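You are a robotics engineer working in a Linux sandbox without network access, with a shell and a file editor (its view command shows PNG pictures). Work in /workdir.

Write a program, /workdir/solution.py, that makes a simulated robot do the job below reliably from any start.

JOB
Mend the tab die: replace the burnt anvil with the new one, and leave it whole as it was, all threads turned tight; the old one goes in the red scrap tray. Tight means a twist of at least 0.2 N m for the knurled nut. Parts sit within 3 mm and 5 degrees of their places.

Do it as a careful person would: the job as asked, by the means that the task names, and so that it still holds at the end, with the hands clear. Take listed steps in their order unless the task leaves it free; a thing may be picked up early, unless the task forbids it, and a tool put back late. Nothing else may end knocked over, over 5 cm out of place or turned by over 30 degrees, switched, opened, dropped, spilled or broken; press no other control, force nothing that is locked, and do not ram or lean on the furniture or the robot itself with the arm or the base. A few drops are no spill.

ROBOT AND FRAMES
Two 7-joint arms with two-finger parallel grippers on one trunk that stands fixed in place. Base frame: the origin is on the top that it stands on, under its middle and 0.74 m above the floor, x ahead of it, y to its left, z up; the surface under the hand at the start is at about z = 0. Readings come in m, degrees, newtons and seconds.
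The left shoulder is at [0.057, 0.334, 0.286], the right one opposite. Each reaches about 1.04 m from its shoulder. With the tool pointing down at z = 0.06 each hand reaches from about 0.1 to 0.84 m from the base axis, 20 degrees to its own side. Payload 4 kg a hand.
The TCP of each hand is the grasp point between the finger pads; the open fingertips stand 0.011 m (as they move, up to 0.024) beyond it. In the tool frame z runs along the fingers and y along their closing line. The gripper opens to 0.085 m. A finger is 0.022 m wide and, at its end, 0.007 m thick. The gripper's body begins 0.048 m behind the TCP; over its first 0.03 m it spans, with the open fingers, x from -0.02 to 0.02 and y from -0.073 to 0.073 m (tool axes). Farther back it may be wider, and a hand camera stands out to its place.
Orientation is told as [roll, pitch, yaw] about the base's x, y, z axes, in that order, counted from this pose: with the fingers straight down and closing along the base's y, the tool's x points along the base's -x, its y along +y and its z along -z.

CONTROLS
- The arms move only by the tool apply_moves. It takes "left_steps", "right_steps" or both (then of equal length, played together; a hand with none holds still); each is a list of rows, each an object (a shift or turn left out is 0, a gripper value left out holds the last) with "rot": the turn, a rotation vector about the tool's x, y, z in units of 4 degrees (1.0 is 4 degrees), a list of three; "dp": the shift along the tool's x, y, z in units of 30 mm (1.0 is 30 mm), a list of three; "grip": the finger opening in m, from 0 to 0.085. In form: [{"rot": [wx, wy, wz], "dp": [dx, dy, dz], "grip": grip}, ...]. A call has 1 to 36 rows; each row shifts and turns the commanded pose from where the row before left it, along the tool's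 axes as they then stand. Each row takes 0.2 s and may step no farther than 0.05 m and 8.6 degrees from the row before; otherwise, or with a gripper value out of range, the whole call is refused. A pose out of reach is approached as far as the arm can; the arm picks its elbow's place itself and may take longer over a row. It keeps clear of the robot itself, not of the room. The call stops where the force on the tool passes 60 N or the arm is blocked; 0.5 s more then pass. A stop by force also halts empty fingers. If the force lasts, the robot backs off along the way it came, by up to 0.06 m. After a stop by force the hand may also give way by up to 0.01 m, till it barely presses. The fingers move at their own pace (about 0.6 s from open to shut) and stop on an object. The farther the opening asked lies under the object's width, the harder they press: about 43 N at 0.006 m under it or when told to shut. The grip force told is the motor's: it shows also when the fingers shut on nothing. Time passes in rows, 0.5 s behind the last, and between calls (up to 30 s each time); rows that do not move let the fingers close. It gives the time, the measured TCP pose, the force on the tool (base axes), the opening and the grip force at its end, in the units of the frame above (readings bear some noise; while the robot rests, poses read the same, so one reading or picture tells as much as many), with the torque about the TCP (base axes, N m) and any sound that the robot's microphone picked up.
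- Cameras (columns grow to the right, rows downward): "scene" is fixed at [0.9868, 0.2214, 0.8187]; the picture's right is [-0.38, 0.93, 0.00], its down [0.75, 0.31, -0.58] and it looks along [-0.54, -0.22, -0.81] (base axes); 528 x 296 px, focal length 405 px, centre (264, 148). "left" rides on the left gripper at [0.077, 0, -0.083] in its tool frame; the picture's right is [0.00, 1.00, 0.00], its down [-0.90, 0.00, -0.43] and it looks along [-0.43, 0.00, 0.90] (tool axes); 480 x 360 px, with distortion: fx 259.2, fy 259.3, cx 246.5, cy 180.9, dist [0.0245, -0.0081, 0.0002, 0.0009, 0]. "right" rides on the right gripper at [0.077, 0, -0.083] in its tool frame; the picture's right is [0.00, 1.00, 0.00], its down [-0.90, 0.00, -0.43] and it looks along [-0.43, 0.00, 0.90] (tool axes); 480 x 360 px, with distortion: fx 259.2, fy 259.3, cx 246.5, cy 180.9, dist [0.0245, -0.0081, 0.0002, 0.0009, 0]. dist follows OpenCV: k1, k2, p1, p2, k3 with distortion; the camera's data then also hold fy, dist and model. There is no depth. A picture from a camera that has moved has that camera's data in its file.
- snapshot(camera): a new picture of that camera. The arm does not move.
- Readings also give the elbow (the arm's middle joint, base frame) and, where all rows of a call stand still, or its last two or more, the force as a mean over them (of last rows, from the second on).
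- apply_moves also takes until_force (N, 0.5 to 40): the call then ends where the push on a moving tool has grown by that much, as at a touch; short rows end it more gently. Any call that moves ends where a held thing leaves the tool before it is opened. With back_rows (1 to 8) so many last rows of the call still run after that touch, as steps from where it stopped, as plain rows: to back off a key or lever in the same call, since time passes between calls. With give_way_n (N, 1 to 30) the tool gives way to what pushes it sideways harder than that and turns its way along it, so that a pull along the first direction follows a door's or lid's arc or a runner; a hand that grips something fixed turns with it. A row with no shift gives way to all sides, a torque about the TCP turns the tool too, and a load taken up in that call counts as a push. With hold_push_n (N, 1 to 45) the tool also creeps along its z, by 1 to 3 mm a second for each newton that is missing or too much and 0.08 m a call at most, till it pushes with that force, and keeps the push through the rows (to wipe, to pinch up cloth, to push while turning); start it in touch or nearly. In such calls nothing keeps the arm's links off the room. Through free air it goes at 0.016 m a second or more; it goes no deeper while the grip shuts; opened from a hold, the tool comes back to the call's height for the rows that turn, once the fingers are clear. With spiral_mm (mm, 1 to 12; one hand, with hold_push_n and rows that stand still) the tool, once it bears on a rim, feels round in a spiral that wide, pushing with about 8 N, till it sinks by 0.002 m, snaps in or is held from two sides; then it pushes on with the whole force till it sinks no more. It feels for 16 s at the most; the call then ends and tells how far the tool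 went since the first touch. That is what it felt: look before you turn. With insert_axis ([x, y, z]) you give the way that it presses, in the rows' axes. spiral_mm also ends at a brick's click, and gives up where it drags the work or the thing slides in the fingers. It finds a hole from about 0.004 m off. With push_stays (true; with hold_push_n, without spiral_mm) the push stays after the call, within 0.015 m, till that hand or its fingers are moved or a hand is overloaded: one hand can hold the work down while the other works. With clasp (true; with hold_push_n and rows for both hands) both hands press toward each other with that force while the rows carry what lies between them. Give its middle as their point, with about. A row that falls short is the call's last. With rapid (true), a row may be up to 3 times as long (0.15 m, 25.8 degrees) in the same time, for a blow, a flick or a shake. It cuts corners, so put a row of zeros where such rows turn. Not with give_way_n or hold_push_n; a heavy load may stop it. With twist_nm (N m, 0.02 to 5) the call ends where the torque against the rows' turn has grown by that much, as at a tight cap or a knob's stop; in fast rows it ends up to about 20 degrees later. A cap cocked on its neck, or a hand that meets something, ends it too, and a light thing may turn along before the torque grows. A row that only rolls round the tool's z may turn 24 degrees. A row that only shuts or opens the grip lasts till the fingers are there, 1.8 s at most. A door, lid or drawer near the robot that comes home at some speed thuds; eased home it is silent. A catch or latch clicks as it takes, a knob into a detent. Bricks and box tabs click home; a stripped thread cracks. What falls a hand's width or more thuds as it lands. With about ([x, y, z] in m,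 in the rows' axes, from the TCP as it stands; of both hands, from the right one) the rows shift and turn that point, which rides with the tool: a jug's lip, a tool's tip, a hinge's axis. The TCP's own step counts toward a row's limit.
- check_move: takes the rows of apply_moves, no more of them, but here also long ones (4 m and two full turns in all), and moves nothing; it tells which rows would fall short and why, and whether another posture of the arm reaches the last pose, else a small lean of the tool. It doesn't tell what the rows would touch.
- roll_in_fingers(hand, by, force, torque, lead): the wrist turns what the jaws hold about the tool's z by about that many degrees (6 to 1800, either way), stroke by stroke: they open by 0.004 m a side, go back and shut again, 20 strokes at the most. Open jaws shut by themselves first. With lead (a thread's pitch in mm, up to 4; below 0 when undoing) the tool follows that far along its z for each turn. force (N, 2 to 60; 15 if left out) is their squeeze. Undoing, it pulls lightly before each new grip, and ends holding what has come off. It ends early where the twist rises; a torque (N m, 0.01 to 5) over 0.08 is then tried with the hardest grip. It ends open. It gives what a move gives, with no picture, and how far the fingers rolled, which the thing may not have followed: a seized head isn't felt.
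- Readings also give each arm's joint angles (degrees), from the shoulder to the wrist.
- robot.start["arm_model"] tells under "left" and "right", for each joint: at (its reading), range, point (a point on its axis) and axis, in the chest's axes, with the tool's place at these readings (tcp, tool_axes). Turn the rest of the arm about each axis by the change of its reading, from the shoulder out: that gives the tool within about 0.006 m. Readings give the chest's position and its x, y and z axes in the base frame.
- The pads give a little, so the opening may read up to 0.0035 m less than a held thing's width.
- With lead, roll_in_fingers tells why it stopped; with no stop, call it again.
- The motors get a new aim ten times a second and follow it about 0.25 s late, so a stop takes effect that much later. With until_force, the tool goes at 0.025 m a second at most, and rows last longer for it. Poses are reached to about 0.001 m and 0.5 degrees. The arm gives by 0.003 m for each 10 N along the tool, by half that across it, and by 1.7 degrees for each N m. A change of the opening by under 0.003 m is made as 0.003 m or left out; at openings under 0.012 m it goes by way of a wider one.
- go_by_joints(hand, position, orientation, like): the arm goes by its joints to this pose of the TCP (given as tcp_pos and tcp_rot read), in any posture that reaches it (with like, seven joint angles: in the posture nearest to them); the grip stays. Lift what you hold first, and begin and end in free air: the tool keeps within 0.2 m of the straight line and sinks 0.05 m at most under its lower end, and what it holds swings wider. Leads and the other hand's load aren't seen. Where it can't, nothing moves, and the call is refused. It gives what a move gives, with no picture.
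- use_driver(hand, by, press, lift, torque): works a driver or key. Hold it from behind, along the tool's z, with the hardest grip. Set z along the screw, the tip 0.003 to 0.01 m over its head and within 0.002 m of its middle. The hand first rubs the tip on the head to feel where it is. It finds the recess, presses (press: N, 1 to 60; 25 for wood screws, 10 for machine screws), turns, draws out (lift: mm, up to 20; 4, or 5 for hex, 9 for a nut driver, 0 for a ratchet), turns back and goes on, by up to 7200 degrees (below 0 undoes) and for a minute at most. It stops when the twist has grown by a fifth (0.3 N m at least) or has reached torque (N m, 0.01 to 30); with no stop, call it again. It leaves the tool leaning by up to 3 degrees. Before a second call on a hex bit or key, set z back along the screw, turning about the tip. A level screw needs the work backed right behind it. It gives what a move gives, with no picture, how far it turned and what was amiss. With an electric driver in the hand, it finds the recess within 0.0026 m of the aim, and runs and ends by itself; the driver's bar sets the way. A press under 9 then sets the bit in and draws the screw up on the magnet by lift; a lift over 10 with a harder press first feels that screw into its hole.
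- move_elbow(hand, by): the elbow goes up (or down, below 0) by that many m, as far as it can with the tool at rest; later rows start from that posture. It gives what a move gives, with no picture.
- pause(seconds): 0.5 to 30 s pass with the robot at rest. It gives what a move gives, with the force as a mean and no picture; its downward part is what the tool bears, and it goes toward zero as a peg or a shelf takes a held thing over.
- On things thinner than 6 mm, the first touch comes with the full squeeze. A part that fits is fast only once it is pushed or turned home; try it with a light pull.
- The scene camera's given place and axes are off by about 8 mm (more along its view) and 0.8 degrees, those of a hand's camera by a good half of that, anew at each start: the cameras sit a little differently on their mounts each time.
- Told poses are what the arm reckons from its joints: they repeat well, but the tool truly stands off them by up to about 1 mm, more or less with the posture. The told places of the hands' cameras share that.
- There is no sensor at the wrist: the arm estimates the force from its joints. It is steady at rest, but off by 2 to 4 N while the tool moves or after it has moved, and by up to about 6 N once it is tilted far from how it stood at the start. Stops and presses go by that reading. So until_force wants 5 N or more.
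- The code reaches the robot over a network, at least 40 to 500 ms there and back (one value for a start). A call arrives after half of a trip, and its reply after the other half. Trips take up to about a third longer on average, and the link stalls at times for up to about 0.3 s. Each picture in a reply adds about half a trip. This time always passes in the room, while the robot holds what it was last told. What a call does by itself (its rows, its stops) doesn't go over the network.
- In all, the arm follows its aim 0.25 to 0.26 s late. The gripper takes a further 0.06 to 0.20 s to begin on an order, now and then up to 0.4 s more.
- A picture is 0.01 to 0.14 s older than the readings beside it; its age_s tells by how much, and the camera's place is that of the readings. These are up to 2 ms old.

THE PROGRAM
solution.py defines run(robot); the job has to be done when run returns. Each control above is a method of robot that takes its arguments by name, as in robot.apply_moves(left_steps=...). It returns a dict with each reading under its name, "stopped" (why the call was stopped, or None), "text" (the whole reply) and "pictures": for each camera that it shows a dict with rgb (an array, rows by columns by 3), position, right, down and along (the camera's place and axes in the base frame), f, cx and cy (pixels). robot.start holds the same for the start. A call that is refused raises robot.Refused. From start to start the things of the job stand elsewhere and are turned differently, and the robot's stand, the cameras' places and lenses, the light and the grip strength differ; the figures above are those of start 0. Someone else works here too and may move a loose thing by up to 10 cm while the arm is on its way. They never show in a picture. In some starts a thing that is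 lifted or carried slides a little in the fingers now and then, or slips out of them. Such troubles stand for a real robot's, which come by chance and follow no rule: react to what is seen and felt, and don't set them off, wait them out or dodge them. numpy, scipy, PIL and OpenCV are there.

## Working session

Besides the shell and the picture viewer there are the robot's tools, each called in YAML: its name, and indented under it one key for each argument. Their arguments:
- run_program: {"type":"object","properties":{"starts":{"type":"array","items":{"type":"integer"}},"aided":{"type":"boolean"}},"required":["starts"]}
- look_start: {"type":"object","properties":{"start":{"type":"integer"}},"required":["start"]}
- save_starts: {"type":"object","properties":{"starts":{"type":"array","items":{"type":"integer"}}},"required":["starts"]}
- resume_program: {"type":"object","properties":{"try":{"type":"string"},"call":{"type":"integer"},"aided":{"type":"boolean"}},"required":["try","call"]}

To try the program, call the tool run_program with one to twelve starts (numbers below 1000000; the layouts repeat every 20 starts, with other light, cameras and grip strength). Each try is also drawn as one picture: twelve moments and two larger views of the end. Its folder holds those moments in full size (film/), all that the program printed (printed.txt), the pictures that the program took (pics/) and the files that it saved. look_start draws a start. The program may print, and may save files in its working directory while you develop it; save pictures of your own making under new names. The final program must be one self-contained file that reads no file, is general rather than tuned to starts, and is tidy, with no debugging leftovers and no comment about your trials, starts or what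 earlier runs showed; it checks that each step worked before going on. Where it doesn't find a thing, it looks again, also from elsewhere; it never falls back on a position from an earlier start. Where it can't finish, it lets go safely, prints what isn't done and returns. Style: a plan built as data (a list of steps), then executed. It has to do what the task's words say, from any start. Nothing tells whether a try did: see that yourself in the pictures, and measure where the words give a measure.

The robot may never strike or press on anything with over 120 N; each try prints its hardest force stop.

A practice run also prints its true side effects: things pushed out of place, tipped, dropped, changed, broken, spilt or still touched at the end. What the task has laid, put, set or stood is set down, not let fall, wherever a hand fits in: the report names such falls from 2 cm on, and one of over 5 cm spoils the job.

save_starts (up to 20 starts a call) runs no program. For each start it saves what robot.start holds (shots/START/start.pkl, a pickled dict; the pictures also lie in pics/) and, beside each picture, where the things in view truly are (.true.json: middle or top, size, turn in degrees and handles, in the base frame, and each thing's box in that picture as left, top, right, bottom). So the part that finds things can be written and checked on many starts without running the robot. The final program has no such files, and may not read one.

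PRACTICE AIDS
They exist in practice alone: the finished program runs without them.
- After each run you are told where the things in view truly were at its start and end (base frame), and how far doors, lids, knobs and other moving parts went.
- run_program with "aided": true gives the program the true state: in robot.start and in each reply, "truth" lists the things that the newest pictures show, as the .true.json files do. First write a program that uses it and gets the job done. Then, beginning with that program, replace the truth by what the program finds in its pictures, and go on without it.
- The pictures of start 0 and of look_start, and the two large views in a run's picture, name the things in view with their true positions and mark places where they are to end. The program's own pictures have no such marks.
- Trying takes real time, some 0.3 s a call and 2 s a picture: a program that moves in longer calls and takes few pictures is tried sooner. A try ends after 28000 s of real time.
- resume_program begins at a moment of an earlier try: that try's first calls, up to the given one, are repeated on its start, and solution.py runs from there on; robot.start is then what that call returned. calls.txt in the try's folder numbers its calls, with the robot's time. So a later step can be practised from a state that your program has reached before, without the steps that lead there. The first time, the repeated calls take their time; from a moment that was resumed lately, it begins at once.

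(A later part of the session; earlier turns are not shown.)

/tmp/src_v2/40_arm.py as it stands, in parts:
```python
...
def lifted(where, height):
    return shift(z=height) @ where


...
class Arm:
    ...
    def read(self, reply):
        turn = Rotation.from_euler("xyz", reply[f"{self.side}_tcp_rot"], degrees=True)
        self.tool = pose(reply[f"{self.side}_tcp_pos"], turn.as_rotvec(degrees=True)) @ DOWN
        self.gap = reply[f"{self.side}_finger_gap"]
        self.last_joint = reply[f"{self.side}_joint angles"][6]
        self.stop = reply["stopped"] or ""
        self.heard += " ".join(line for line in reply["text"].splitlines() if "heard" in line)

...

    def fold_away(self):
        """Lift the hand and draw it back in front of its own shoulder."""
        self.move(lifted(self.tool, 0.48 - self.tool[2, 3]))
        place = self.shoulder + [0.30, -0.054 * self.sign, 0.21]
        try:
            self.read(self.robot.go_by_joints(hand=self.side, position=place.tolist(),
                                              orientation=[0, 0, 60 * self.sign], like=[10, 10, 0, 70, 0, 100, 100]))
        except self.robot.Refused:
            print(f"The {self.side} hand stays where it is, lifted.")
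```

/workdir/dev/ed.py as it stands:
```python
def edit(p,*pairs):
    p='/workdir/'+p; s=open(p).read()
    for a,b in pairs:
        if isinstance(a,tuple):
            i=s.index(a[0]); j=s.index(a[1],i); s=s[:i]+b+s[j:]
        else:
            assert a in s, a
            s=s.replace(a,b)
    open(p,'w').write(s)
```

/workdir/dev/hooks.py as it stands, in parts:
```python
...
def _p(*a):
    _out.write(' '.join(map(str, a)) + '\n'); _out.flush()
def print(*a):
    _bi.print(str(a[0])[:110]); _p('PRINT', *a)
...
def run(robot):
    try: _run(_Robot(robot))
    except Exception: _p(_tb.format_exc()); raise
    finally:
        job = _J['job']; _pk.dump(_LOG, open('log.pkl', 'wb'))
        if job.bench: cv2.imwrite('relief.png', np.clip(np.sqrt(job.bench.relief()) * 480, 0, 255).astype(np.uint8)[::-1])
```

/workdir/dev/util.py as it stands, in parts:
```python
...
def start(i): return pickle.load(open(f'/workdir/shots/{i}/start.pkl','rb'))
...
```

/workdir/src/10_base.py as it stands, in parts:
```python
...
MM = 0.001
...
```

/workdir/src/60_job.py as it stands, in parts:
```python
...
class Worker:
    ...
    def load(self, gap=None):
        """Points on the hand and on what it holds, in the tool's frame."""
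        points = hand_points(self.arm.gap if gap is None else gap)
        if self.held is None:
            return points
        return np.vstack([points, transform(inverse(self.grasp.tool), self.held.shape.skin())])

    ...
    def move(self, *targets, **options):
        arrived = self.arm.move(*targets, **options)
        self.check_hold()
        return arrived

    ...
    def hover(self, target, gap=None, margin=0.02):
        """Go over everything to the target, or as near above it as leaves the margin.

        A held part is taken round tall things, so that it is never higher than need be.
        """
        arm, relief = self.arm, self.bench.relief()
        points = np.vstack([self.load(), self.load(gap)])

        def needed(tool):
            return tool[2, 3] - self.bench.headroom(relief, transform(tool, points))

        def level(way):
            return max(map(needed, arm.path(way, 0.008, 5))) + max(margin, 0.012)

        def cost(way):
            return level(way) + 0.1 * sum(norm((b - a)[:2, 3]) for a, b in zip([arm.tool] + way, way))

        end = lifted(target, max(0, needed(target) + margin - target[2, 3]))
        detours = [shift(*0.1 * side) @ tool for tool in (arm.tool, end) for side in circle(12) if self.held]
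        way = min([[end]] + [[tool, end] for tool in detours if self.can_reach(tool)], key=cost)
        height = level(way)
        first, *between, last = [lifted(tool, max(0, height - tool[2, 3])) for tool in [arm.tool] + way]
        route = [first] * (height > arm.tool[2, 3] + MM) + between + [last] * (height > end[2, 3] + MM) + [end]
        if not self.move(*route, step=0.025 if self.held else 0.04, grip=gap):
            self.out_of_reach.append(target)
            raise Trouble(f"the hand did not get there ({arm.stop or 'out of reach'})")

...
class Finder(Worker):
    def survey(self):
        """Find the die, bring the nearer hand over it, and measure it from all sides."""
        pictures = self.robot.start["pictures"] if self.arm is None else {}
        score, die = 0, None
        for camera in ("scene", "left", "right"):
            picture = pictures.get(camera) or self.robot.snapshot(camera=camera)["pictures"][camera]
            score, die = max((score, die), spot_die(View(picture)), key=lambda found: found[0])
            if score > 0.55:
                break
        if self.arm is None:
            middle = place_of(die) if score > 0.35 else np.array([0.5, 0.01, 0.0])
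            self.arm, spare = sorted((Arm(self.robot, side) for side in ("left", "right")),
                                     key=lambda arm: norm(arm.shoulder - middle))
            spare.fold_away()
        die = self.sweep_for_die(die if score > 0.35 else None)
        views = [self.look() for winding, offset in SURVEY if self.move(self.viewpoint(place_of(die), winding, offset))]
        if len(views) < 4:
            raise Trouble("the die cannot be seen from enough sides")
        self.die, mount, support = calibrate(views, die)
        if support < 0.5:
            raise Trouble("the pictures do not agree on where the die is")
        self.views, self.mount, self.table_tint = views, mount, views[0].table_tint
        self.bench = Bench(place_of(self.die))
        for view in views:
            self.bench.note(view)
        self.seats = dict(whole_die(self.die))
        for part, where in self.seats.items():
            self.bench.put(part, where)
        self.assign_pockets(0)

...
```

run_program:
  starts: [8,13,14,15,16,17,18,19]
  aided: true

```text
start 8: the program crashed; ended at 31 s after 16 calls; force stops 0; side effects: none; picture: runs/021_start8/film.png
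truly, at the start (base frame, m): new anvil middle [0.468, 0.262, 0.014], turned -96.0 degrees; keeper plate middle [0.36, 0.276, 0.044], turned -135.0 degrees; upper die shoe middle [0.38, 0.257, 0.073], turned -135.0 degrees; knurled nut middle [0.348, 0.288, 0.055], turned -135.0 degrees; stop bar middle [0.384, 0.252, 0.096], turned -135.0 degrees; red scrap tray top [0.562, 0.378, 0.004], turned -132.0 degrees; die leaflet middle [0.582, -0.001, 0.133], turned -119.0 degrees; anvil holder middle [0.329, 0.095, 0.005], turned -135.0 degrees; yellow plug middle [0.694, 0.616, 0.007], turned 135.0 degrees; scrap tray middle [0.562, 0.378, 0.015], turned -132.0 degrees; black plug middle [0.717, 0.568, 0.007], turned 135.0 degrees; red plug middle [0.749, 0.529, 0.007], turned 135.0 degrees; blue plug middle [0.796, 0.505, 0.007], turned 135.0 degrees
truly, at the end (base frame, m): new anvil middle [0.468, 0.262, 0.014], turned -96.0 degrees; keeper plate middle [0.36, 0.276, 0.044], turned -135.0 degrees; upper die shoe middle [0.38, 0.257, 0.073], turned -135.0 degrees; knurled nut middle [0.348, 0.288, 0.055], turned -135.0 degrees; stop bar middle [0.384, 0.252, 0.096], turned -135.0 degrees; red scrap tray top [0.562, 0.378, 0.004], turned -132.0 degrees; scrap tray middle [0.562, 0.378, 0.015], turned -132.0 degrees; anvil holder middle [0.329, 0.095, 0.005], turned -135.0 degrees; die leaflet middle [0.582, -0.001, 0.133], turned -119.0 degrees; red plug middle [0.749, 0.529, 0.007], turned 135.0 degrees
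Traceback (most recent call last):
  File "solution.py", line 1617, in run
    try: _run(_Robot(robot))
         ~~~~^^^^^^^^^^^^^^^
  File "solution.py", line 1556, in run
    if not attempt(job, *step):
           ~~~~~~~^^^^^^^^^^^^
  File "solution.py", line 1614, in attempt
    return _att(job, title, *a)
  File "solution.py", line 1546, in attempt
    action(job, *arguments)
    ~~~~~~^^^^^^^^^^^^^^^^^
  File "solution.py", line 1131, in find
    where = self.inspect(part, guess)
  File "solution.py", line 1163, in inspect
    views = [self.look_at(guess, winding, distance)]
             ~~~~~~~~~~~~^^^^^^^^^^^^^^^^^^^^^^^^^^
  File "solution.py", line 1048, in look_at
    self.hover(self.viewpoint(xyz, winding, (0.1 * distance - 0.012, 0, -distance)), None if self.held else WIDE)
    ~~~~~~~~~~^^^^^^^^^^^^^^^^^^^^^^^^^^^^^^^^^^^^^^^^^^^^^^^^^^^^^^^^^^^^^^^^^^^^^^^^^^^^^^^^^^^^^^^^^^^^^^^^^^^
  File "solution.py", line 1632, in _drop_hover
    if mode is None: return _hover(self, target, *a, **k)
                            ~~~~~~^^^^^^^^^^^^^^^^^^^^^^^
  File "solution.py", line 1008, in hover
    route = [first] * (height > arm.tool[2, 3] + MM) + between + [last] * (height > end[2, 3] + MM) + [end]
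            ~~~~~~~~^~~~~~~~~~~~~~~~~~~~~~~~~~~~~~~~
TypeError: can't multiply sequence by non-int of type 'numpy.bool'

start 13: the program crashed; ended at 28 s after 16 calls; force stops 0; side effects: none; picture: runs/021_start13/film.png
truly, at the start (base frame, m): new anvil middle [0.519, 0.304, 0.014], turned 6.0 degrees; keeper plate middle [0.466, 0.382, 0.044], turned -135.0 degrees; upper die shoe middle [0.486, 0.363, 0.073], turned -135.0 degrees; knurled nut middle [0.454, 0.394, 0.055], turned -135.0 degrees; stop bar middle [0.49, 0.358, 0.096], turned -135.0 degrees; red scrap tray top [0.668, 0.484, 0.004], turned -132.0 degrees; anvil holder middle [0.435, 0.201, 0.005], turned -135.0 degrees; scrap tray middle [0.668, 0.484, 0.015], turned -132.0 degrees
truly, at the end (base frame, m): new anvil middle [0.519, 0.304, 0.014], turned 6.0 degrees; keeper plate middle [0.466, 0.382, 0.044], turned -135.0 degrees; upper die shoe middle [0.486, 0.363, 0.073], turned -135.0 degrees; knurled nut middle [0.454, 0.394, 0.055], turned -135.0 degrees; stop bar middle [0.49, 0.358, 0.096], turned -135.0 degrees; red scrap tray top [0.668, 0.484, 0.004], turned -132.0 degrees; scrap tray middle [0.668, 0.484, 0.015], turned -132.0 degrees; anvil holder middle [0.435, 0.201, 0.005], turned -135.0 degrees; die leaflet middle [0.753, 0.211, 0.133], turned -142.0 degrees
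Traceback (most recent call last):
  File "solution.py", line 1617, in run
    try: _run(_Robot(robot))
         ~~~~^^^^^^^^^^^^^^^
  File "solution.py", line 1556, in run
    if not attempt(job, *step):
           ~~~~~~~^^^^^^^^^^^^
  File "solution.py", line 1614, in attempt
    return _att(job, title, *a)
  File "solution.py", line 1546, in attempt
    action(job, *arguments)
    ~~~~~~^^^^^^^^^^^^^^^^^
  File "solution.py", line 1131, in find
    where = self.inspect(part, guess)
  File "solution.py", line 1163, in inspect
    views = [self.look_at(guess, winding, distance)]
             ~~~~~~~~~~~~^^^^^^^^^^^^^^^^^^^^^^^^^^
  File "solution.py", line 1048, in look_at
    self.hover(self.viewpoint(xyz, winding, (0.1 * distance - 0.012, 0, -distance)), None if self.held else WIDE)
    ~~~~~~~~~~^^^^^^^^^^^^^^^^^^^^^^^^^^^^^^^^^^^^^^^^^^^^^^^^^^^^^^^^^^^^^^^^^^^^^^^^^^^^^^^^^^^^^^^^^^^^^^^^^^^
  File "solution.py", line 1632, in _drop_hover
    if mode is None: return _hover(self, target, *a, **k)
                            ~~~~~~^^^^^^^^^^^^^^^^^^^^^^^
  File "solution.py", line 1008, in hover
    route = [first] * (height > arm.tool[2, 3] + MM) + between + [last] * (height > end[2, 3] + MM) + [end]
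            ~~~~~~~~^~~~~~~~~~~~~~~~~~~~~~~~~~~~~~~~
TypeError: can't multiply sequence by non-int of type 'numpy.bool'

start 14: the program crashed; ended at 27 s after 16 calls; force stops 0; side effects: none; picture: runs/021_start14/film.png
truly, at the start (base frame, m): anvil middle [0.561, 0.025, 0.038], turned -180.0 degrees; new anvil middle [0.43, 0.149, 0.014], turned -94.0 degrees; keeper plate middle [0.55, 0.041, 0.044], turned -180.0 degrees; upper die shoe middle [0.55, 0.013, 0.073], turned -180.0 degrees; knurled nut middle [0.55, 0.058, 0.055], turned -180.0 degrees; stop bar middle [0.55, 0.007, 0.096], turned 180.0 degrees; burnt anvil middle [0.539, 0.025, 0.038], turned -180.0 degrees; red scrap tray top [0.765, -0.03, 0.004], turned -177.0 degrees; die leaflet middle [0.638, -0.211, 0.133], turned -179.0 degrees; anvil holder middle [0.4, -0.065, 0.005], turned 180.0 degrees; scrap tray middle [0.765, -0.03, 0.015], turned -177.0 degrees
truly, at the end (base frame, m): anvil middle [0.561, 0.025, 0.038], turned -180.0 degrees; new anvil middle [0.43, 0.149, 0.014], turned -94.0 degrees; keeper plate middle [0.55, 0.041, 0.044], turned -180.0 degrees; upper die shoe middle [0.55, 0.013, 0.073], turned -180.0 degrees; knurled nut middle [0.55, 0.058, 0.055], turned -180.0 degrees; stop bar middle [0.55, 0.007, 0.096], turned 180.0 degrees; burnt anvil middle [0.539, 0.025, 0.038], turned -180.0 degrees; red scrap tray top [0.765, -0.03, 0.004], turned -177.0 degrees; scrap tray middle [0.765, -0.03, 0.015], turned -177.0 degrees; die leaflet middle [0.638, -0.211, 0.133], turned -179.0 degrees; anvil holder middle [0.4, -0.065, 0.005], turned 180.0 degrees; black plug middle [1.008, -0.005, 0.007], turned 90.0 degrees; red plug middle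 [1.004, -0.055, 0.007], turned 90.0 degrees
Traceback (most recent call last):
  File "solution.py", line 1617, in run
    try: _run(_Robot(robot))
         ~~~~^^^^^^^^^^^^^^^
  File "solution.py", line 1556, in run
    if not attempt(job, *step):
           ~~~~~~~^^^^^^^^^^^^
  File "solution.py", line 1614, in attempt
    return _att(job, title, *a)
  File "solution.py", line 1546, in attempt
    action(job, *arguments)
    ~~~~~~^^^^^^^^^^^^^^^^^
  File "solution.py", line 1131, in find
    where = self.inspect(part, guess)
  File "solution.py", line 1163, in inspect
    views = [self.look_at(guess, winding, distance)]
             ~~~~~~~~~~~~^^^^^^^^^^^^^^^^^^^^^^^^^^
  File "solution.py", line 1048, in look_at
    self.hover(self.viewpoint(xyz, winding, (0.1 * distance - 0.012, 0, -distance)), None if self.held else WIDE)
    ~~~~~~~~~~^^^^^^^^^^^^^^^^^^^^^^^^^^^^^^^^^^^^^^^^^^^^^^^^^^^^^^^^^^^^^^^^^^^^^^^^^^^^^^^^^^^^^^^^^^^^^^^^^^^
  File "solution.py", line 1632, in _drop_hover
    if mode is None: return _hover(self, target, *a, **k)
                            ~~~~~~^^^^^^^^^^^^^^^^^^^^^^^
  File "solution.py", line 1008, in hover
    route = [first] * (height > arm.tool[2, 3] + MM) + between + [last] * (height > end[2, 3] + MM) + [end]
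            ~~~~~~~~^~~~~~~~~~~~~~~~~~~~~~~~~~~~~~~~
TypeError: can't multiply sequence by non-int of type 'numpy.bool'

start 15: the program crashed; ended at 29 s after 16 calls; force stops 0; side effects: none; picture: runs/021_start15/film.png
truly, at the start (base frame, m): new anvil middle [0.573, -0.071, 0.014], turned -10.0 degrees; keeper plate middle [0.6, 0.041, 0.044], turned -180.0 degrees; upper die shoe middle [0.6, 0.013, 0.073], turned -180.0 degrees; knurled nut middle [0.6, 0.058, 0.055], turned -180.0 degrees; stop bar middle [0.6, 0.007, 0.096], turned 180.0 degrees; red scrap tray top [0.815, -0.03, 0.004], turned -177.0 degrees; anvil holder middle [0.45, -0.065, 0.005], turned 180.0 degrees; die leaflet middle [0.613, -0.325, 0.133], turned -178.0 degrees
truly, at the end (base frame, m): anvil middle [0.611, 0.025, 0.038], turned -180.0 degrees; new anvil middle [0.573, -0.071, 0.014], turned -10.0 degrees; keeper plate middle [0.6, 0.041, 0.044], turned -180.0 degrees; upper die shoe middle [0.6, 0.013, 0.073], turned -180.0 degrees; knurled nut middle [0.6, 0.058, 0.055], turned -180.0 degrees; stop bar middle [0.6, 0.007, 0.096], turned 180.0 degrees; burnt anvil middle [0.589, 0.025, 0.038], turned -180.0 degrees; red scrap tray top [0.815, -0.03, 0.004], turned -177.0 degrees; scrap tray middle [0.815, -0.03, 0.015], turned -177.0 degrees; anvil holder middle [0.45, -0.065, 0.005], turned 180.0 degrees; die leaflet middle [0.613, -0.325, 0.133], turned -178.0 degrees
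Traceback (most recent call last):
  File "solution.py", line 1617, in run
    try: _run(_Robot(robot))
         ~~~~^^^^^^^^^^^^^^^
  File "solution.py", line 1556, in run
    if not attempt(job, *step):
           ~~~~~~~^^^^^^^^^^^^
  File "solution.py", line 1614, in attempt
    return _att(job, title, *a)
  File "solution.py", line 1546, in attempt
    action(job, *arguments)
    ~~~~~~^^^^^^^^^^^^^^^^^
  File "solution.py", line 1131, in find
    where = self.inspect(part, guess)
  File "solution.py", line 1163, in inspect
    views = [self.look_at(guess, winding, distance)]
             ~~~~~~~~~~~~^^^^^^^^^^^^^^^^^^^^^^^^^^
  File "solution.py", line 1048, in look_at
    self.hover(self.viewpoint(xyz, winding, (0.1 * distance - 0.012, 0, -distance)), None if self.held else WIDE)
    ~~~~~~~~~~^^^^^^^^^^^^^^^^^^^^^^^^^^^^^^^^^^^^^^^^^^^^^^^^^^^^^^^^^^^^^^^^^^^^^^^^^^^^^^^^^^^^^^^^^^^^^^^^^^^
  File "solution.py", line 1632, in _drop_hover
    if mode is None: return _hover(self, target, *a, **k)
                            ~~~~~~^^^^^^^^^^^^^^^^^^^^^^^
  File "solution.py", line 1008, in hover
    route = [first] * (height > arm.tool[2, 3] + MM) + between + [last] * (height > end[2, 3] + MM) + [end]
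            ~~~~~~~~^~~~~~~~~~~~~~~~~~~~~~~~~~~~~~~~
TypeError: can't multiply sequence by non-int of type 'numpy.bool'

start 16: the program crashed; ended at 28 s after 16 calls; force stops 0; side effects: none; picture: runs/021_start16/film.png
truly, at the start (base frame, m): anvil middle [0.561, 0.025, 0.038], turned -180.0 degrees; new anvil middle [0.45, -0.146, 0.014], turned -9.0 degrees; keeper plate middle [0.55, 0.041, 0.044], turned -180.0 degrees; upper die shoe middle [0.55, 0.013, 0.073], turned -180.0 degrees; knurled nut middle [0.55, 0.058, 0.055], turned -180.0 degrees; stop bar middle [0.55, 0.007, 0.096], turned 180.0 degrees; burnt anvil middle [0.539, 0.025, 0.038], turned -180.0 degrees; red scrap tray top [0.765, -0.03, 0.004], turned -177.0 degrees; anvil holder middle [0.4, -0.065, 0.005], turned 180.0 degrees; die leaflet middle [0.598, -0.332, 0.133], turned -173.0 degrees
truly, at the end (base frame, m): anvil middle [0.561, 0.025, 0.038], turned -180.0 degrees; new anvil middle [0.45, -0.146, 0.014], turned -9.0 degrees; keeper plate middle [0.55, 0.041, 0.044], turned -180.0 degrees; upper die shoe middle [0.55, 0.013, 0.073], turned -180.0 degrees; knurled nut middle [0.55, 0.058, 0.055], turned -180.0 degrees; stop bar middle [0.55, 0.007, 0.096], turned 180.0 degrees; burnt anvil middle [0.539, 0.025, 0.038], turned -180.0 degrees; red scrap tray top [0.765, -0.03, 0.004], turned -177.0 degrees; scrap tray middle [0.765, -0.03, 0.015], turned -177.0 degrees; anvil holder middle [0.4, -0.065, 0.005], turned 180.0 degrees; die leaflet middle [0.598, -0.332, 0.133], turned -173.0 degrees; red plug middle [1.004, -0.055, 0.007], turned 90.0 degrees
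Traceback (most recent call last):
  File "solution.py", line 1617, in run
    try: _run(_Robot(robot))
         ~~~~^^^^^^^^^^^^^^^
  File "solution.py", line 1556, in run
    if not attempt(job, *step):
           ~~~~~~~^^^^^^^^^^^^
  File "solution.py", line 1614, in attempt
    return _att(job, title, *a)
  File "solution.py", line 1546, in attempt
    action(job, *arguments)
    ~~~~~~^^^^^^^^^^^^^^^^^
  File "solution.py", line 1131, in find
    where = self.inspect(part, guess)
  File "solution.py", line 1163, in inspect
    views = [self.look_at(guess, winding, distance)]
             ~~~~~~~~~~~~^^^^^^^^^^^^^^^^^^^^^^^^^^
  File "solution.py", line 1048, in look_at
    self.hover(self.viewpoint(xyz, winding, (0.1 * distance - 0.012, 0, -distance)), None if self.held else WIDE)
    ~~~~~~~~~~^^^^^^^^^^^^^^^^^^^^^^^^^^^^^^^^^^^^^^^^^^^^^^^^^^^^^^^^^^^^^^^^^^^^^^^^^^^^^^^^^^^^^^^^^^^^^^^^^^^
  File "solution.py", line 1632, in _drop_hover
    if mode is None: return _hover(self, target, *a, **k)
                            ~~~~~~^^^^^^^^^^^^^^^^^^^^^^^
  File "solution.py", line 1008, in hover
    route = [first] * (height > arm.tool[2, 3] + MM) + between + [last] * (height > end[2, 3] + MM) + [end]
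            ~~~~~~~~^~~~~~~~~~~~~~~~~~~~~~~~~~~~~~~~
TypeError: can't multiply sequence by non-int of type 'numpy.bool'

start 17: the program crashed; ended at 26 s after 16 calls; force stops 0; side effects: none; picture: runs/021_start17/film.png
truly, at the start (base frame, m): anvil middle [0.511, 0.025, 0.038], turned -180.0 degrees; new anvil middle [0.428, -0.167, 0.014], turned -157.0 degrees; keeper plate middle [0.5, 0.041, 0.044], turned -180.0 degrees; upper die shoe middle [0.5, 0.013, 0.073], turned -180.0 degrees; knurled nut middle [0.5, 0.058, 0.055], turned -180.0 degrees; stop bar middle [0.5, 0.007, 0.096], turned 180.0 degrees; burnt anvil middle [0.489, 0.025, 0.038], turned -180.0 degrees; red scrap tray top [0.501, 0.134, 0.004], turned 165.0 degrees; anvil holder middle [0.35, -0.065, 0.005], turned 180.0 degrees; scrap tray middle [0.501, 0.134, 0.015], turned 165.0 degrees; die leaflet middle [0.531, -0.347, 0.133], turned 179.0 degrees
truly, at the end (base frame, m): anvil middle [0.511, 0.025, 0.038], turned -180.0 degrees; new anvil middle [0.428, -0.167, 0.014], turned -157.0 degrees; keeper plate middle [0.5, 0.041, 0.044], turned -180.0 degrees; upper die shoe middle [0.5, 0.013, 0.073], turned -180.0 degrees; knurled nut middle [0.5, 0.058, 0.055], turned -180.0 degrees; stop bar middle [0.5, 0.007, 0.096], turned 180.0 degrees; burnt anvil middle [0.489, 0.025, 0.038], turned -180.0 degrees; red scrap tray top [0.501, 0.134, 0.004], turned 165.0 degrees; scrap tray middle [0.501, 0.134, 0.015], turned 165.0 degrees; anvil holder middle [0.35, -0.065, 0.005], turned 180.0 degrees; die leaflet middle [0.531, -0.347, 0.133], turned 179.0 degrees
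Traceback (most recent call last):
  File "solution.py", line 1617, in run
    try: _run(_Robot(robot))
         ~~~~^^^^^^^^^^^^^^^
  File "solution.py", line 1556, in run
    if not attempt(job, *step):
           ~~~~~~~^^^^^^^^^^^^
  File "solution.py", line 1614, in attempt
    return _att(job, title, *a)
  File "solution.py", line 1546, in attempt
    action(job, *arguments)
    ~~~~~~^^^^^^^^^^^^^^^^^
  File "solution.py", line 1131, in find
    where = self.inspect(part, guess)
  File "solution.py", line 1163, in inspect
    views = [self.look_at(guess, winding, distance)]
             ~~~~~~~~~~~~^^^^^^^^^^^^^^^^^^^^^^^^^^
  File "solution.py", line 1048, in look_at
    self.hover(self.viewpoint(xyz, winding, (0.1 * distance - 0.012, 0, -distance)), None if self.held else WIDE)
    ~~~~~~~~~~^^^^^^^^^^^^^^^^^^^^^^^^^^^^^^^^^^^^^^^^^^^^^^^^^^^^^^^^^^^^^^^^^^^^^^^^^^^^^^^^^^^^^^^^^^^^^^^^^^^
  File "solution.py", line 1632, in _drop_hover
    if mode is None: return _hover(self, target, *a, **k)
                            ~~~~~~^^^^^^^^^^^^^^^^^^^^^^^
  File "solution.py", line 1008, in hover
    route = [first] * (height > arm.tool[2, 3] + MM) + between + [last] * (height > end[2, 3] + MM) + [end]
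            ~~~~~~~~^~~~~~~~~~~~~~~~~~~~~~~~~~~~~~~~
TypeError: can't multiply sequence by non-int of type 'numpy.bool'

start 18: the program crashed; ended at 26 s after 16 calls; force stops 0; side effects: none; picture: runs/021_start18/film.png
truly, at the start (base frame, m): anvil middle [0.561, 0.075, 0.038], turned -180.0 degrees; new anvil middle [0.598, -0.016, 0.014], turned 39.0 degrees; keeper plate middle [0.55, 0.091, 0.044], turned -180.0 degrees; upper die shoe middle [0.55, 0.063, 0.073], turned -180.0 degrees; knurled nut middle [0.55, 0.108, 0.055], turned -180.0 degrees; stop bar middle [0.55, 0.057, 0.096], turned 180.0 degrees; burnt anvil middle [0.539, 0.075, 0.038], turned -180.0 degrees; red scrap tray top [0.765, 0.02, 0.004], turned -177.0 degrees; die leaflet middle [0.448, -0.24, 0.133], turned 177.0 degrees; anvil holder middle [0.4, -0.015, 0.005], turned 180.0 degrees; scrap tray middle [0.765, 0.02, 0.015], turned -177.0 degrees
truly, at the end (base frame, m): anvil middle [0.561, 0.075, 0.038], turned -180.0 degrees; new anvil middle [0.598, -0.016, 0.014], turned 39.0 degrees; keeper plate middle [0.55, 0.091, 0.044], turned -180.0 degrees; upper die shoe middle [0.55, 0.063, 0.073], turned -180.0 degrees; knurled nut middle [0.55, 0.108, 0.055], turned -180.0 degrees; stop bar middle [0.55, 0.057, 0.096], turned 180.0 degrees; burnt anvil middle [0.539, 0.075, 0.038], turned -180.0 degrees; red scrap tray top [0.765, 0.02, 0.004], turned -177.0 degrees; scrap tray middle [0.765, 0.02, 0.015], turned -177.0 degrees; anvil holder middle [0.4, -0.015, 0.005], turned 180.0 degrees; die leaflet middle [0.448, -0.24, 0.133], turned 177.0 degrees; black plug middle [1.008, 0.045, 0.007], turned 90.0 degrees; red plug middle [1.004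, -0.005, 0.007], turned 90.0 degrees
Traceback (most recent call last):
  File "solution.py", line 1617, in run
    try: _run(_Robot(robot))
         ~~~~^^^^^^^^^^^^^^^
  File "solution.py", line 1556, in run
    if not attempt(job, *step):
           ~~~~~~~^^^^^^^^^^^^
  File "solution.py", line 1614, in attempt
    return _att(job, title, *a)
  File "solution.py", line 1546, in attempt
    action(job, *arguments)
    ~~~~~~^^^^^^^^^^^^^^^^^
  File "solution.py", line 1131, in find
    where = self.inspect(part, guess)
  File "solution.py", line 1163, in inspect
    views = [self.look_at(guess, winding, distance)]
             ~~~~~~~~~~~~^^^^^^^^^^^^^^^^^^^^^^^^^^
  File "solution.py", line 1048, in look_at
    self.hover(self.viewpoint(xyz, winding, (0.1 * distance - 0.012, 0, -distance)), None if self.held else WIDE)
    ~~~~~~~~~~^^^^^^^^^^^^^^^^^^^^^^^^^^^^^^^^^^^^^^^^^^^^^^^^^^^^^^^^^^^^^^^^^^^^^^^^^^^^^^^^^^^^^^^^^^^^^^^^^^^
  File "solution.py", line 1632, in _drop_hover
    if mode is None: return _hover(self, target, *a, **k)
                            ~~~~~~^^^^^^^^^^^^^^^^^^^^^^^
  File "solution.py", line 1008, in hover
    route = [first] * (height > arm.tool[2, 3] + MM) + between + [last] * (height > end[2, 3] + MM) + [end]
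            ~~~~~~~~^~~~~~~~~~~~~~~~~~~~~~~~~~~~~~~~
TypeError: can't multiply sequence by non-int of type 'numpy.bool'

start 19: the program ran to its end; ended at 138 s after 99 calls; force stops 0; side effects: none; picture: runs/021_start19/film.png
truly, at the start (base frame, m): new anvil middle [0.464, 0.024, 0.014], turned -138.0 degrees; keeper plate middle [0.6, 0.041, 0.044], turned -180.0 degrees; upper die shoe middle [0.6, 0.013, 0.073], turned -180.0 degrees; knurled nut middle [0.6, 0.058, 0.055], turned -180.0 degrees; stop bar middle [0.6, 0.007, 0.096], turned 180.0 degrees; red scrap tray top [0.604, 0.151, 0.004], turned -40.0 degrees; anvil holder middle [0.45, -0.065, 0.005], turned 180.0 degrees; die leaflet middle [0.682, -0.266, 0.133], turned 170.0 degrees; scrap tray middle [0.604, 0.151, 0.015], turned -40.0 degrees
truly, at the end (base frame, m): anvil middle [0.611, 0.025, 0.038], turned -180.0 degrees; new anvil middle [0.464, 0.024, 0.014], turned -138.0 degrees; keeper plate middle [0.6, 0.041, 0.044], turned -180.0 degrees; upper die shoe middle [0.6, 0.013, 0.073], turned -180.0 degrees; knurled nut middle [0.6, 0.058, 0.055], turned -180.0 degrees; stop bar middle [0.6, 0.007, 0.096], turned 180.0 degrees; burnt anvil middle [0.589, 0.025, 0.038], turned -180.0 degrees; red scrap tray top [0.604, 0.151, 0.004], turned -40.0 degrees; scrap tray middle [0.604, 0.151, 0.015], turned -40.0 degrees; anvil holder middle [0.45, -0.065, 0.005], turned 180.0 degrees; die leaflet middle [0.682, -0.266, 0.133], turned 170.0 degrees
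find the die: the die cannot be seen from enough sides
find the die: the die cannot be seen from enough sides
find the die: the die cannot be seen from enough sides
find the die: the die cannot be seen from enough sides
find the die: the die cannot be seen from enough sides
find the die: the die cannot be seen from enough sides
find the die: the die cannot be seen from enough sides
Not done: find the die; find the new anvil; find the scrap tray; take off the stop bar; take off the upper sho
```

```bash
cd /workdir; cat > /tmp/e4.py <<'EOF'
exec(open('/workdir/dev/ed.py').read())
edit('src/60_job.py',
 (('        first, *between, last = [lifted', '        if not self.move(*route, step=0.025'), '''        route = [lifted(tool, max(0, height - tool[2, 3])) for tool in [arm.tool] + way
                 if tool[2, 3] < height - MM or any(tool is detour for detour in detours)] + [end]
'''))
edit('dev/hooks.py', ("except Exception: _p(_tb.format_exc()); raise", "except Exception as e: _p(_tb.format_exc()); _bi.print('CRASH', repr(e)[:150])"))
EOF
python /tmp/e4.py; head -30 runs/021_start19/out.txt | cut -c1-220; python - <<'EOF'
import pickle
for s in range(20):
    st = pickle.load(open(f'/workdir/shots/{s}/start.pkl','rb'))
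    print(s, st['left_joint angles'], st['right_joint angles'])
print([ (j) for j in st['arm_model']['left']['range']])
EOF
```

```text
STEP find the die cpu 1
  #1 apply  [394.4 237.  312.8] [0. 0. 0.] F [0. 0. 0.] gap 0.0853 
  #2 go_by {'position': [0.3599, -0.2814, 0.4959], 'orientation': [0, 0, -60], 'like': [10, 10, 0, 70, 0, 100, 100]} [394.4 237.  312.8] [0. 0. 0.] F [-0.1  0.   0. ] gap 0.0853 
  #3 apply  [592.6  52.6 303.1] [ -1.1   9.9 145.2] F [-0.4 -0.5  0. ] gap 0.0853  left hand out of reach, approached as far as the arm can: row 21 (row 21: joint 1 at its end (1 is at the shoulder); short by 0.015 m and
  #4 apply  [584.5 326.8 300.3] [  0.   -0.2 179.9] F [ 1.2 -2.2  1. ] gap 0.0853 
  #5 picture 0
  #6 apply  [513.6  65.  300.6] [  0.    0.2 149.9] F [0.4 0.2 0.5] gap 0.0853 
  #7 picture 1
  #8 apply  [530.5  58.5 293.8] [  0.1   1.9 150.5] F [-0.8 -0.3  1. ] gap 0.0853  left hand out of reach, approached as far as the arm can: row 1 (row 1: joint 1 at its end (1 is at the shoulder); short by 0.016 m and 1
  #9 apply  [534.1  54.7 289.5] [  0.    2.9 143.2] F [ 0.6 -0.6  0.8] gap 0.0853  left hand out of reach, approached as far as the arm can: row 2 (row 2: joint 1 at its end (1 is at the shoulder); short by 0.01 m and 8.
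  #10 apply  [537.9  51.4 272.8] [  0.1   3.  136.8] F [0.4 0.  1.4] gap 0.0853  left hand out of reach, approached as far as the arm can: row 2 (row 2: joint 1 at its end (1 is at the shoulder); short by 0.019 m and 7.0
  #11 apply  [558.7  58.5 258.6] [  0.3   2.4 139.6] F [-0.4  0.3  0.1] gap 0.0853  left hand out of reach, approached as far as the arm can: row 1 (row 1: joint 1 at its end (1 is at the shoulder); short by 0.008 m and 
  #12 apply  [578.3  69.9 169.3] [   0.    0. -154.] F [ 0.3 -0.9  1. ] gap 0.0853 
  #13 picture 2
  #14 apply  [640.2  61.1 226.6] [  9.5  -3.5 -99.8] F [ 0.  -0.6  0. ] gap 0.0853 
  #15 picture 3
PRINT find the die: the die cannot be seen from enough sides
  #16 picture 4
  #17 apply  [625.3  54.5 259.8] [   9.4    4.4 -145.2] F [ 0.2 -0.5 -1.1] gap 0.0853  left hand out of reach, approached as far as the arm can: row 7 (row 7: joint 1 at its end (1 is at the shoulder); short by 0.007 m a
  #18 apply  [583.4 326.2 300.5] [  -0.2    0.  -179.9] F [-0.2 -1.4  0.2] gap 0.0853 
  #19 picture 5
  #20 apply  [513.7  64.9 301. ] [  0.2  -0.2 149.8] F [ 0.6 -0.4  0.8] gap 0.0853 
  #21 picture 6
  #22 apply  [534.4  56.7 293.4] [  0.2   2.3 150.3] F [ 0.3 -0.6  0.3] gap 0.0853  left hand out of reach, approached as far as the arm can: row 1 (row 1: joint 1 at its end (1 is at the shoulder); short by 0.012 m and 
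  #23 apply  [537.9  55.2 291.5] [  0.1   3.1 147.3] F [ 0.8 -1.   1.5] gap 0.0853  left hand out of reach, approached as far as the arm can: row 1 (row 1: joint 1 at its end (1 is at the shoulder); short by 0.005 m and 
  #24 apply  [540.2  53.  281.9] [  0.    3.1 142.9] F [ 0.2 -0.7  1.1] gap 0.0853  left hand out of reach, approached as far as the arm can: row 1 (row 1: joint 1 at its end (1 is at the shoulder); short by 0.008 m and 
  #25 apply  [566.1  61.6 257.8] [  0.3   2.5 145. ] F [ 0.3 -1.2  1. ] gap 0.0853  left hand out of reach, approached as far as the arm can: row 2 (row 2: joint 1 at its end (1 is at the shoulder); short by 0.035 m and 
  #26 apply  [579.2  69.  170.1] [  -0.2    0.  -154.6] F [ 0.6  0.3 -0.3] gap 0.0853 
  #27 picture 7
  #28 apply  [641.2  62.1 226.4] [  9.4  -3.5 -99.5] F [ 0.7  0.3 -0.2] gap 0.0853 
0 [-34.4, 29.0, -80.5, 96.7, 29.1, 79.5, 129.5] [-24.1, 31.0, -61.6, 82.9, 27.2, 82.1, 142.3]
1 [-36.1, 26.4, -70.3, 78.0, 24.8, 92.3, 149.0] [24.2, 11.0, -17.4, 80.7, 3.2, 88.8, 138.7]
2 [-11.8, 4.4, 23.8, 91.7, -1.9, 84.2, -144.3] [50.1, 23.3, 1.8, 69.0, -0.7, 87.7, 131.5]
3 [1.4, 9.6, -21.7, 88.5, 3.5, 82.6, 156.7] [10.2, 23.2, -30.9, 80.6, 11.9, 79.5, 138.7]
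4 [-2.8, 15.9, -36.6, 81.7, 9.6, 85.4, 146.5] [-8.8, 17.5, -42.5, 90.6, 12.0, 76.6, 144.7]
5 [-34.6, 18.4, -70.0, 90.8, 17.3, 83.2, 143.1] [-5.3, 18.7, -42.6, 83.9, 12.6, 82.2, 142.6]
6 [26.4, 0.6, -3.4, 91.8, 0.0, 87.6, 150.2] [2.4, 22.7, -38.5, 85.0, 14.3, 77.2, 138.3]
7 [-42.9, 27.2, -70.6, 92.5, 26.0, 78.9, 149.2] [13.0, 24.7, -28.5, 82.6, 12.0, 75.7, 137.7]
8 [-16.2, 26.7, 28.5, 79.3, -12.7, 77.1, -135.1] [48.8, 22.9, 1.3, 78.9, -0.4, 78.2, 132.5]
9 [-26.2, 22.1, 22.3, 79.9, -8.4, 79.6, -131.4] [52.6, 26.4, 2.3, 72.0, -1.1, 81.6, 129.7]
10 [-24.5, 21.5, -47.4, 86.6, 16.0, 78.9, 156.0] [3.5, 18.9, -34.2, 78.9, 10.5, 85.3, 142.9]
11 [-42.8, 26.6, -90.3, 88.1, 26.7, 91.8, 133.5] [25.0, 12.2, -17.0, 86.9, 3.3, 81.4, 137.6]
12 [-33.1, 22.2, -77.2, 82.8, 21.6, 91.9, 137.7] [-11.7, 17.7, -46.2, 90.1, 12.9, 77.8, 144.2]
13 [12.9, 16.1, 47.4, 83.6, -11.8, 85.6, -145.7] [49.0, 23.0, 0.3, 69.6, -0.1, 87.4, 131.4]
14 [-11.7, 11.8, -38.9, 88.1, 7.4, 82.7, 152.4] [0.3, 21.1, -36.9, 90.1, 13.0, 73.1, 140.9]
15 [-10.1, 19.8, -49.0, 85.1, 15.0, 81.9, 140.6] [4.6, 18.2, -31.6, 79.9, 9.6, 84.4, 144.1]
16 [-9.5, 15.8, -40.0, 93.9, 10.5, 74.1, 147.6] [-5.2, 20.4, -43.0, 88.9, 14.2, 76.2, 140.7]
17 [-32.9, 25.8, -66.1, 78.1, 23.4, 90.7, 149.5] [11.6, 7.3, -26.4, 86.4, 3.2, 87.1, 142.0]
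18 [-50.3, 32.4, -87.8, 86.8, 32.4, 91.4, 143.7] [19.3, 23.5, -19.9, 79.4, 7.9, 78.4, 140.5]
19 [134.0, -41.1, 74.1, 100.7, 39.3, 92.1, 117.1] [0.3, 19.3, -36.0, 86.8, 11.5, 77.6, 142.8]
[[-175.0, 175.0], [-126.0, 126.0], [-175.0, 175.0], [2.0, 145.0], [-175.0, 175.0], [-117.0, 117.0], [-175.0, 175.0]]
```

```bash
cd /workdir; cat > /tmp/e5.py <<'EOF'
exec(open('/workdir/dev/ed.py').read())
s = open('/workdir/src/40_arm.py').read()
s = s[:s.index('    def fold_away')] + '''    def settle(self, reach, height, yaw):
        """Lift the hand and bring it in front of its own shoulder, with the elbow up and the arm untwisted."""
        self.move(lifted(self.tool, height - self.tool[2, 3]))
        place = [self.shoulder[0] + reach, self.shoulder[1] - 0.054 * self.sign, height]
        try:
            self.read(self.robot.go_by_joints(hand=self.side, position=place, orientation=[0, 0, yaw * self.sign],
                                              like=[10, 15, 0, 70, 0, 100, 170 - yaw]))
        except self.robot.Refused:
            print(f"The {self.side} hand stays where it is, lifted.")
'''
open('/workdir/src/40_arm.py', 'w').write(s)
edit('src/60_job.py', ('            spare.fold_away()\n', '            spare.settle(0.30, 0.49, 60)\n            self.arm.settle(0.42, 0.44, 170)\n'))
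EOF
python /tmp/e5.py; ./build.sh hooks drops d1
```

```text
1650 solution.py
```

run_program:
  starts: [19]
  aided: true

```text
start 19: the program ran to its end; ended at 899 s after 301 calls; force stops 0; side effects: none; picture: runs/022_start19/film.png
truly, at the start (base frame, m): new anvil middle [0.464, 0.024, 0.014], turned -138.0 degrees; keeper plate middle [0.6, 0.041, 0.044], turned -180.0 degrees; upper die shoe middle [0.6, 0.013, 0.073], turned -180.0 degrees; knurled nut middle [0.6, 0.058, 0.055], turned -180.0 degrees; stop bar middle [0.6, 0.007, 0.096], turned 180.0 degrees; red scrap tray top [0.604, 0.151, 0.004], turned -40.0 degrees; anvil holder middle [0.45, -0.065, 0.005], turned 180.0 degrees; die leaflet middle [0.682, -0.266, 0.133], turned 170.0 degrees; scrap tray middle [0.604, 0.151, 0.015], turned -40.0 degrees
truly, at the end (base frame, m): keeper plate middle [0.601, 0.04, 0.044], turned -180.0 degrees; upper die shoe middle [0.6, 0.013, 0.073], turned 180.0 degrees; knurled nut middle [0.6, 0.058, 0.055], turned 47.0 degrees; stop bar middle [0.6, 0.007, 0.096], turned -180.0 degrees; burnt anvil middle [0.605, 0.151, 0.018], turned 162.0 degrees; red scrap tray top [0.604, 0.151, 0.004], turned -40.0 degrees; scrap tray middle [0.604, 0.151, 0.015], turned -40.0 degrees; anvil holder middle [0.45, -0.065, 0.005], turned 180.0 degrees; die leaflet middle [0.682, -0.266, 0.133], turned 170.0 degrees
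undo the knurled nut: the knurled nut slipped out of the fingers
put back the upper shoe: the upper shoe slipped out of the fingers
The die is mended.
```

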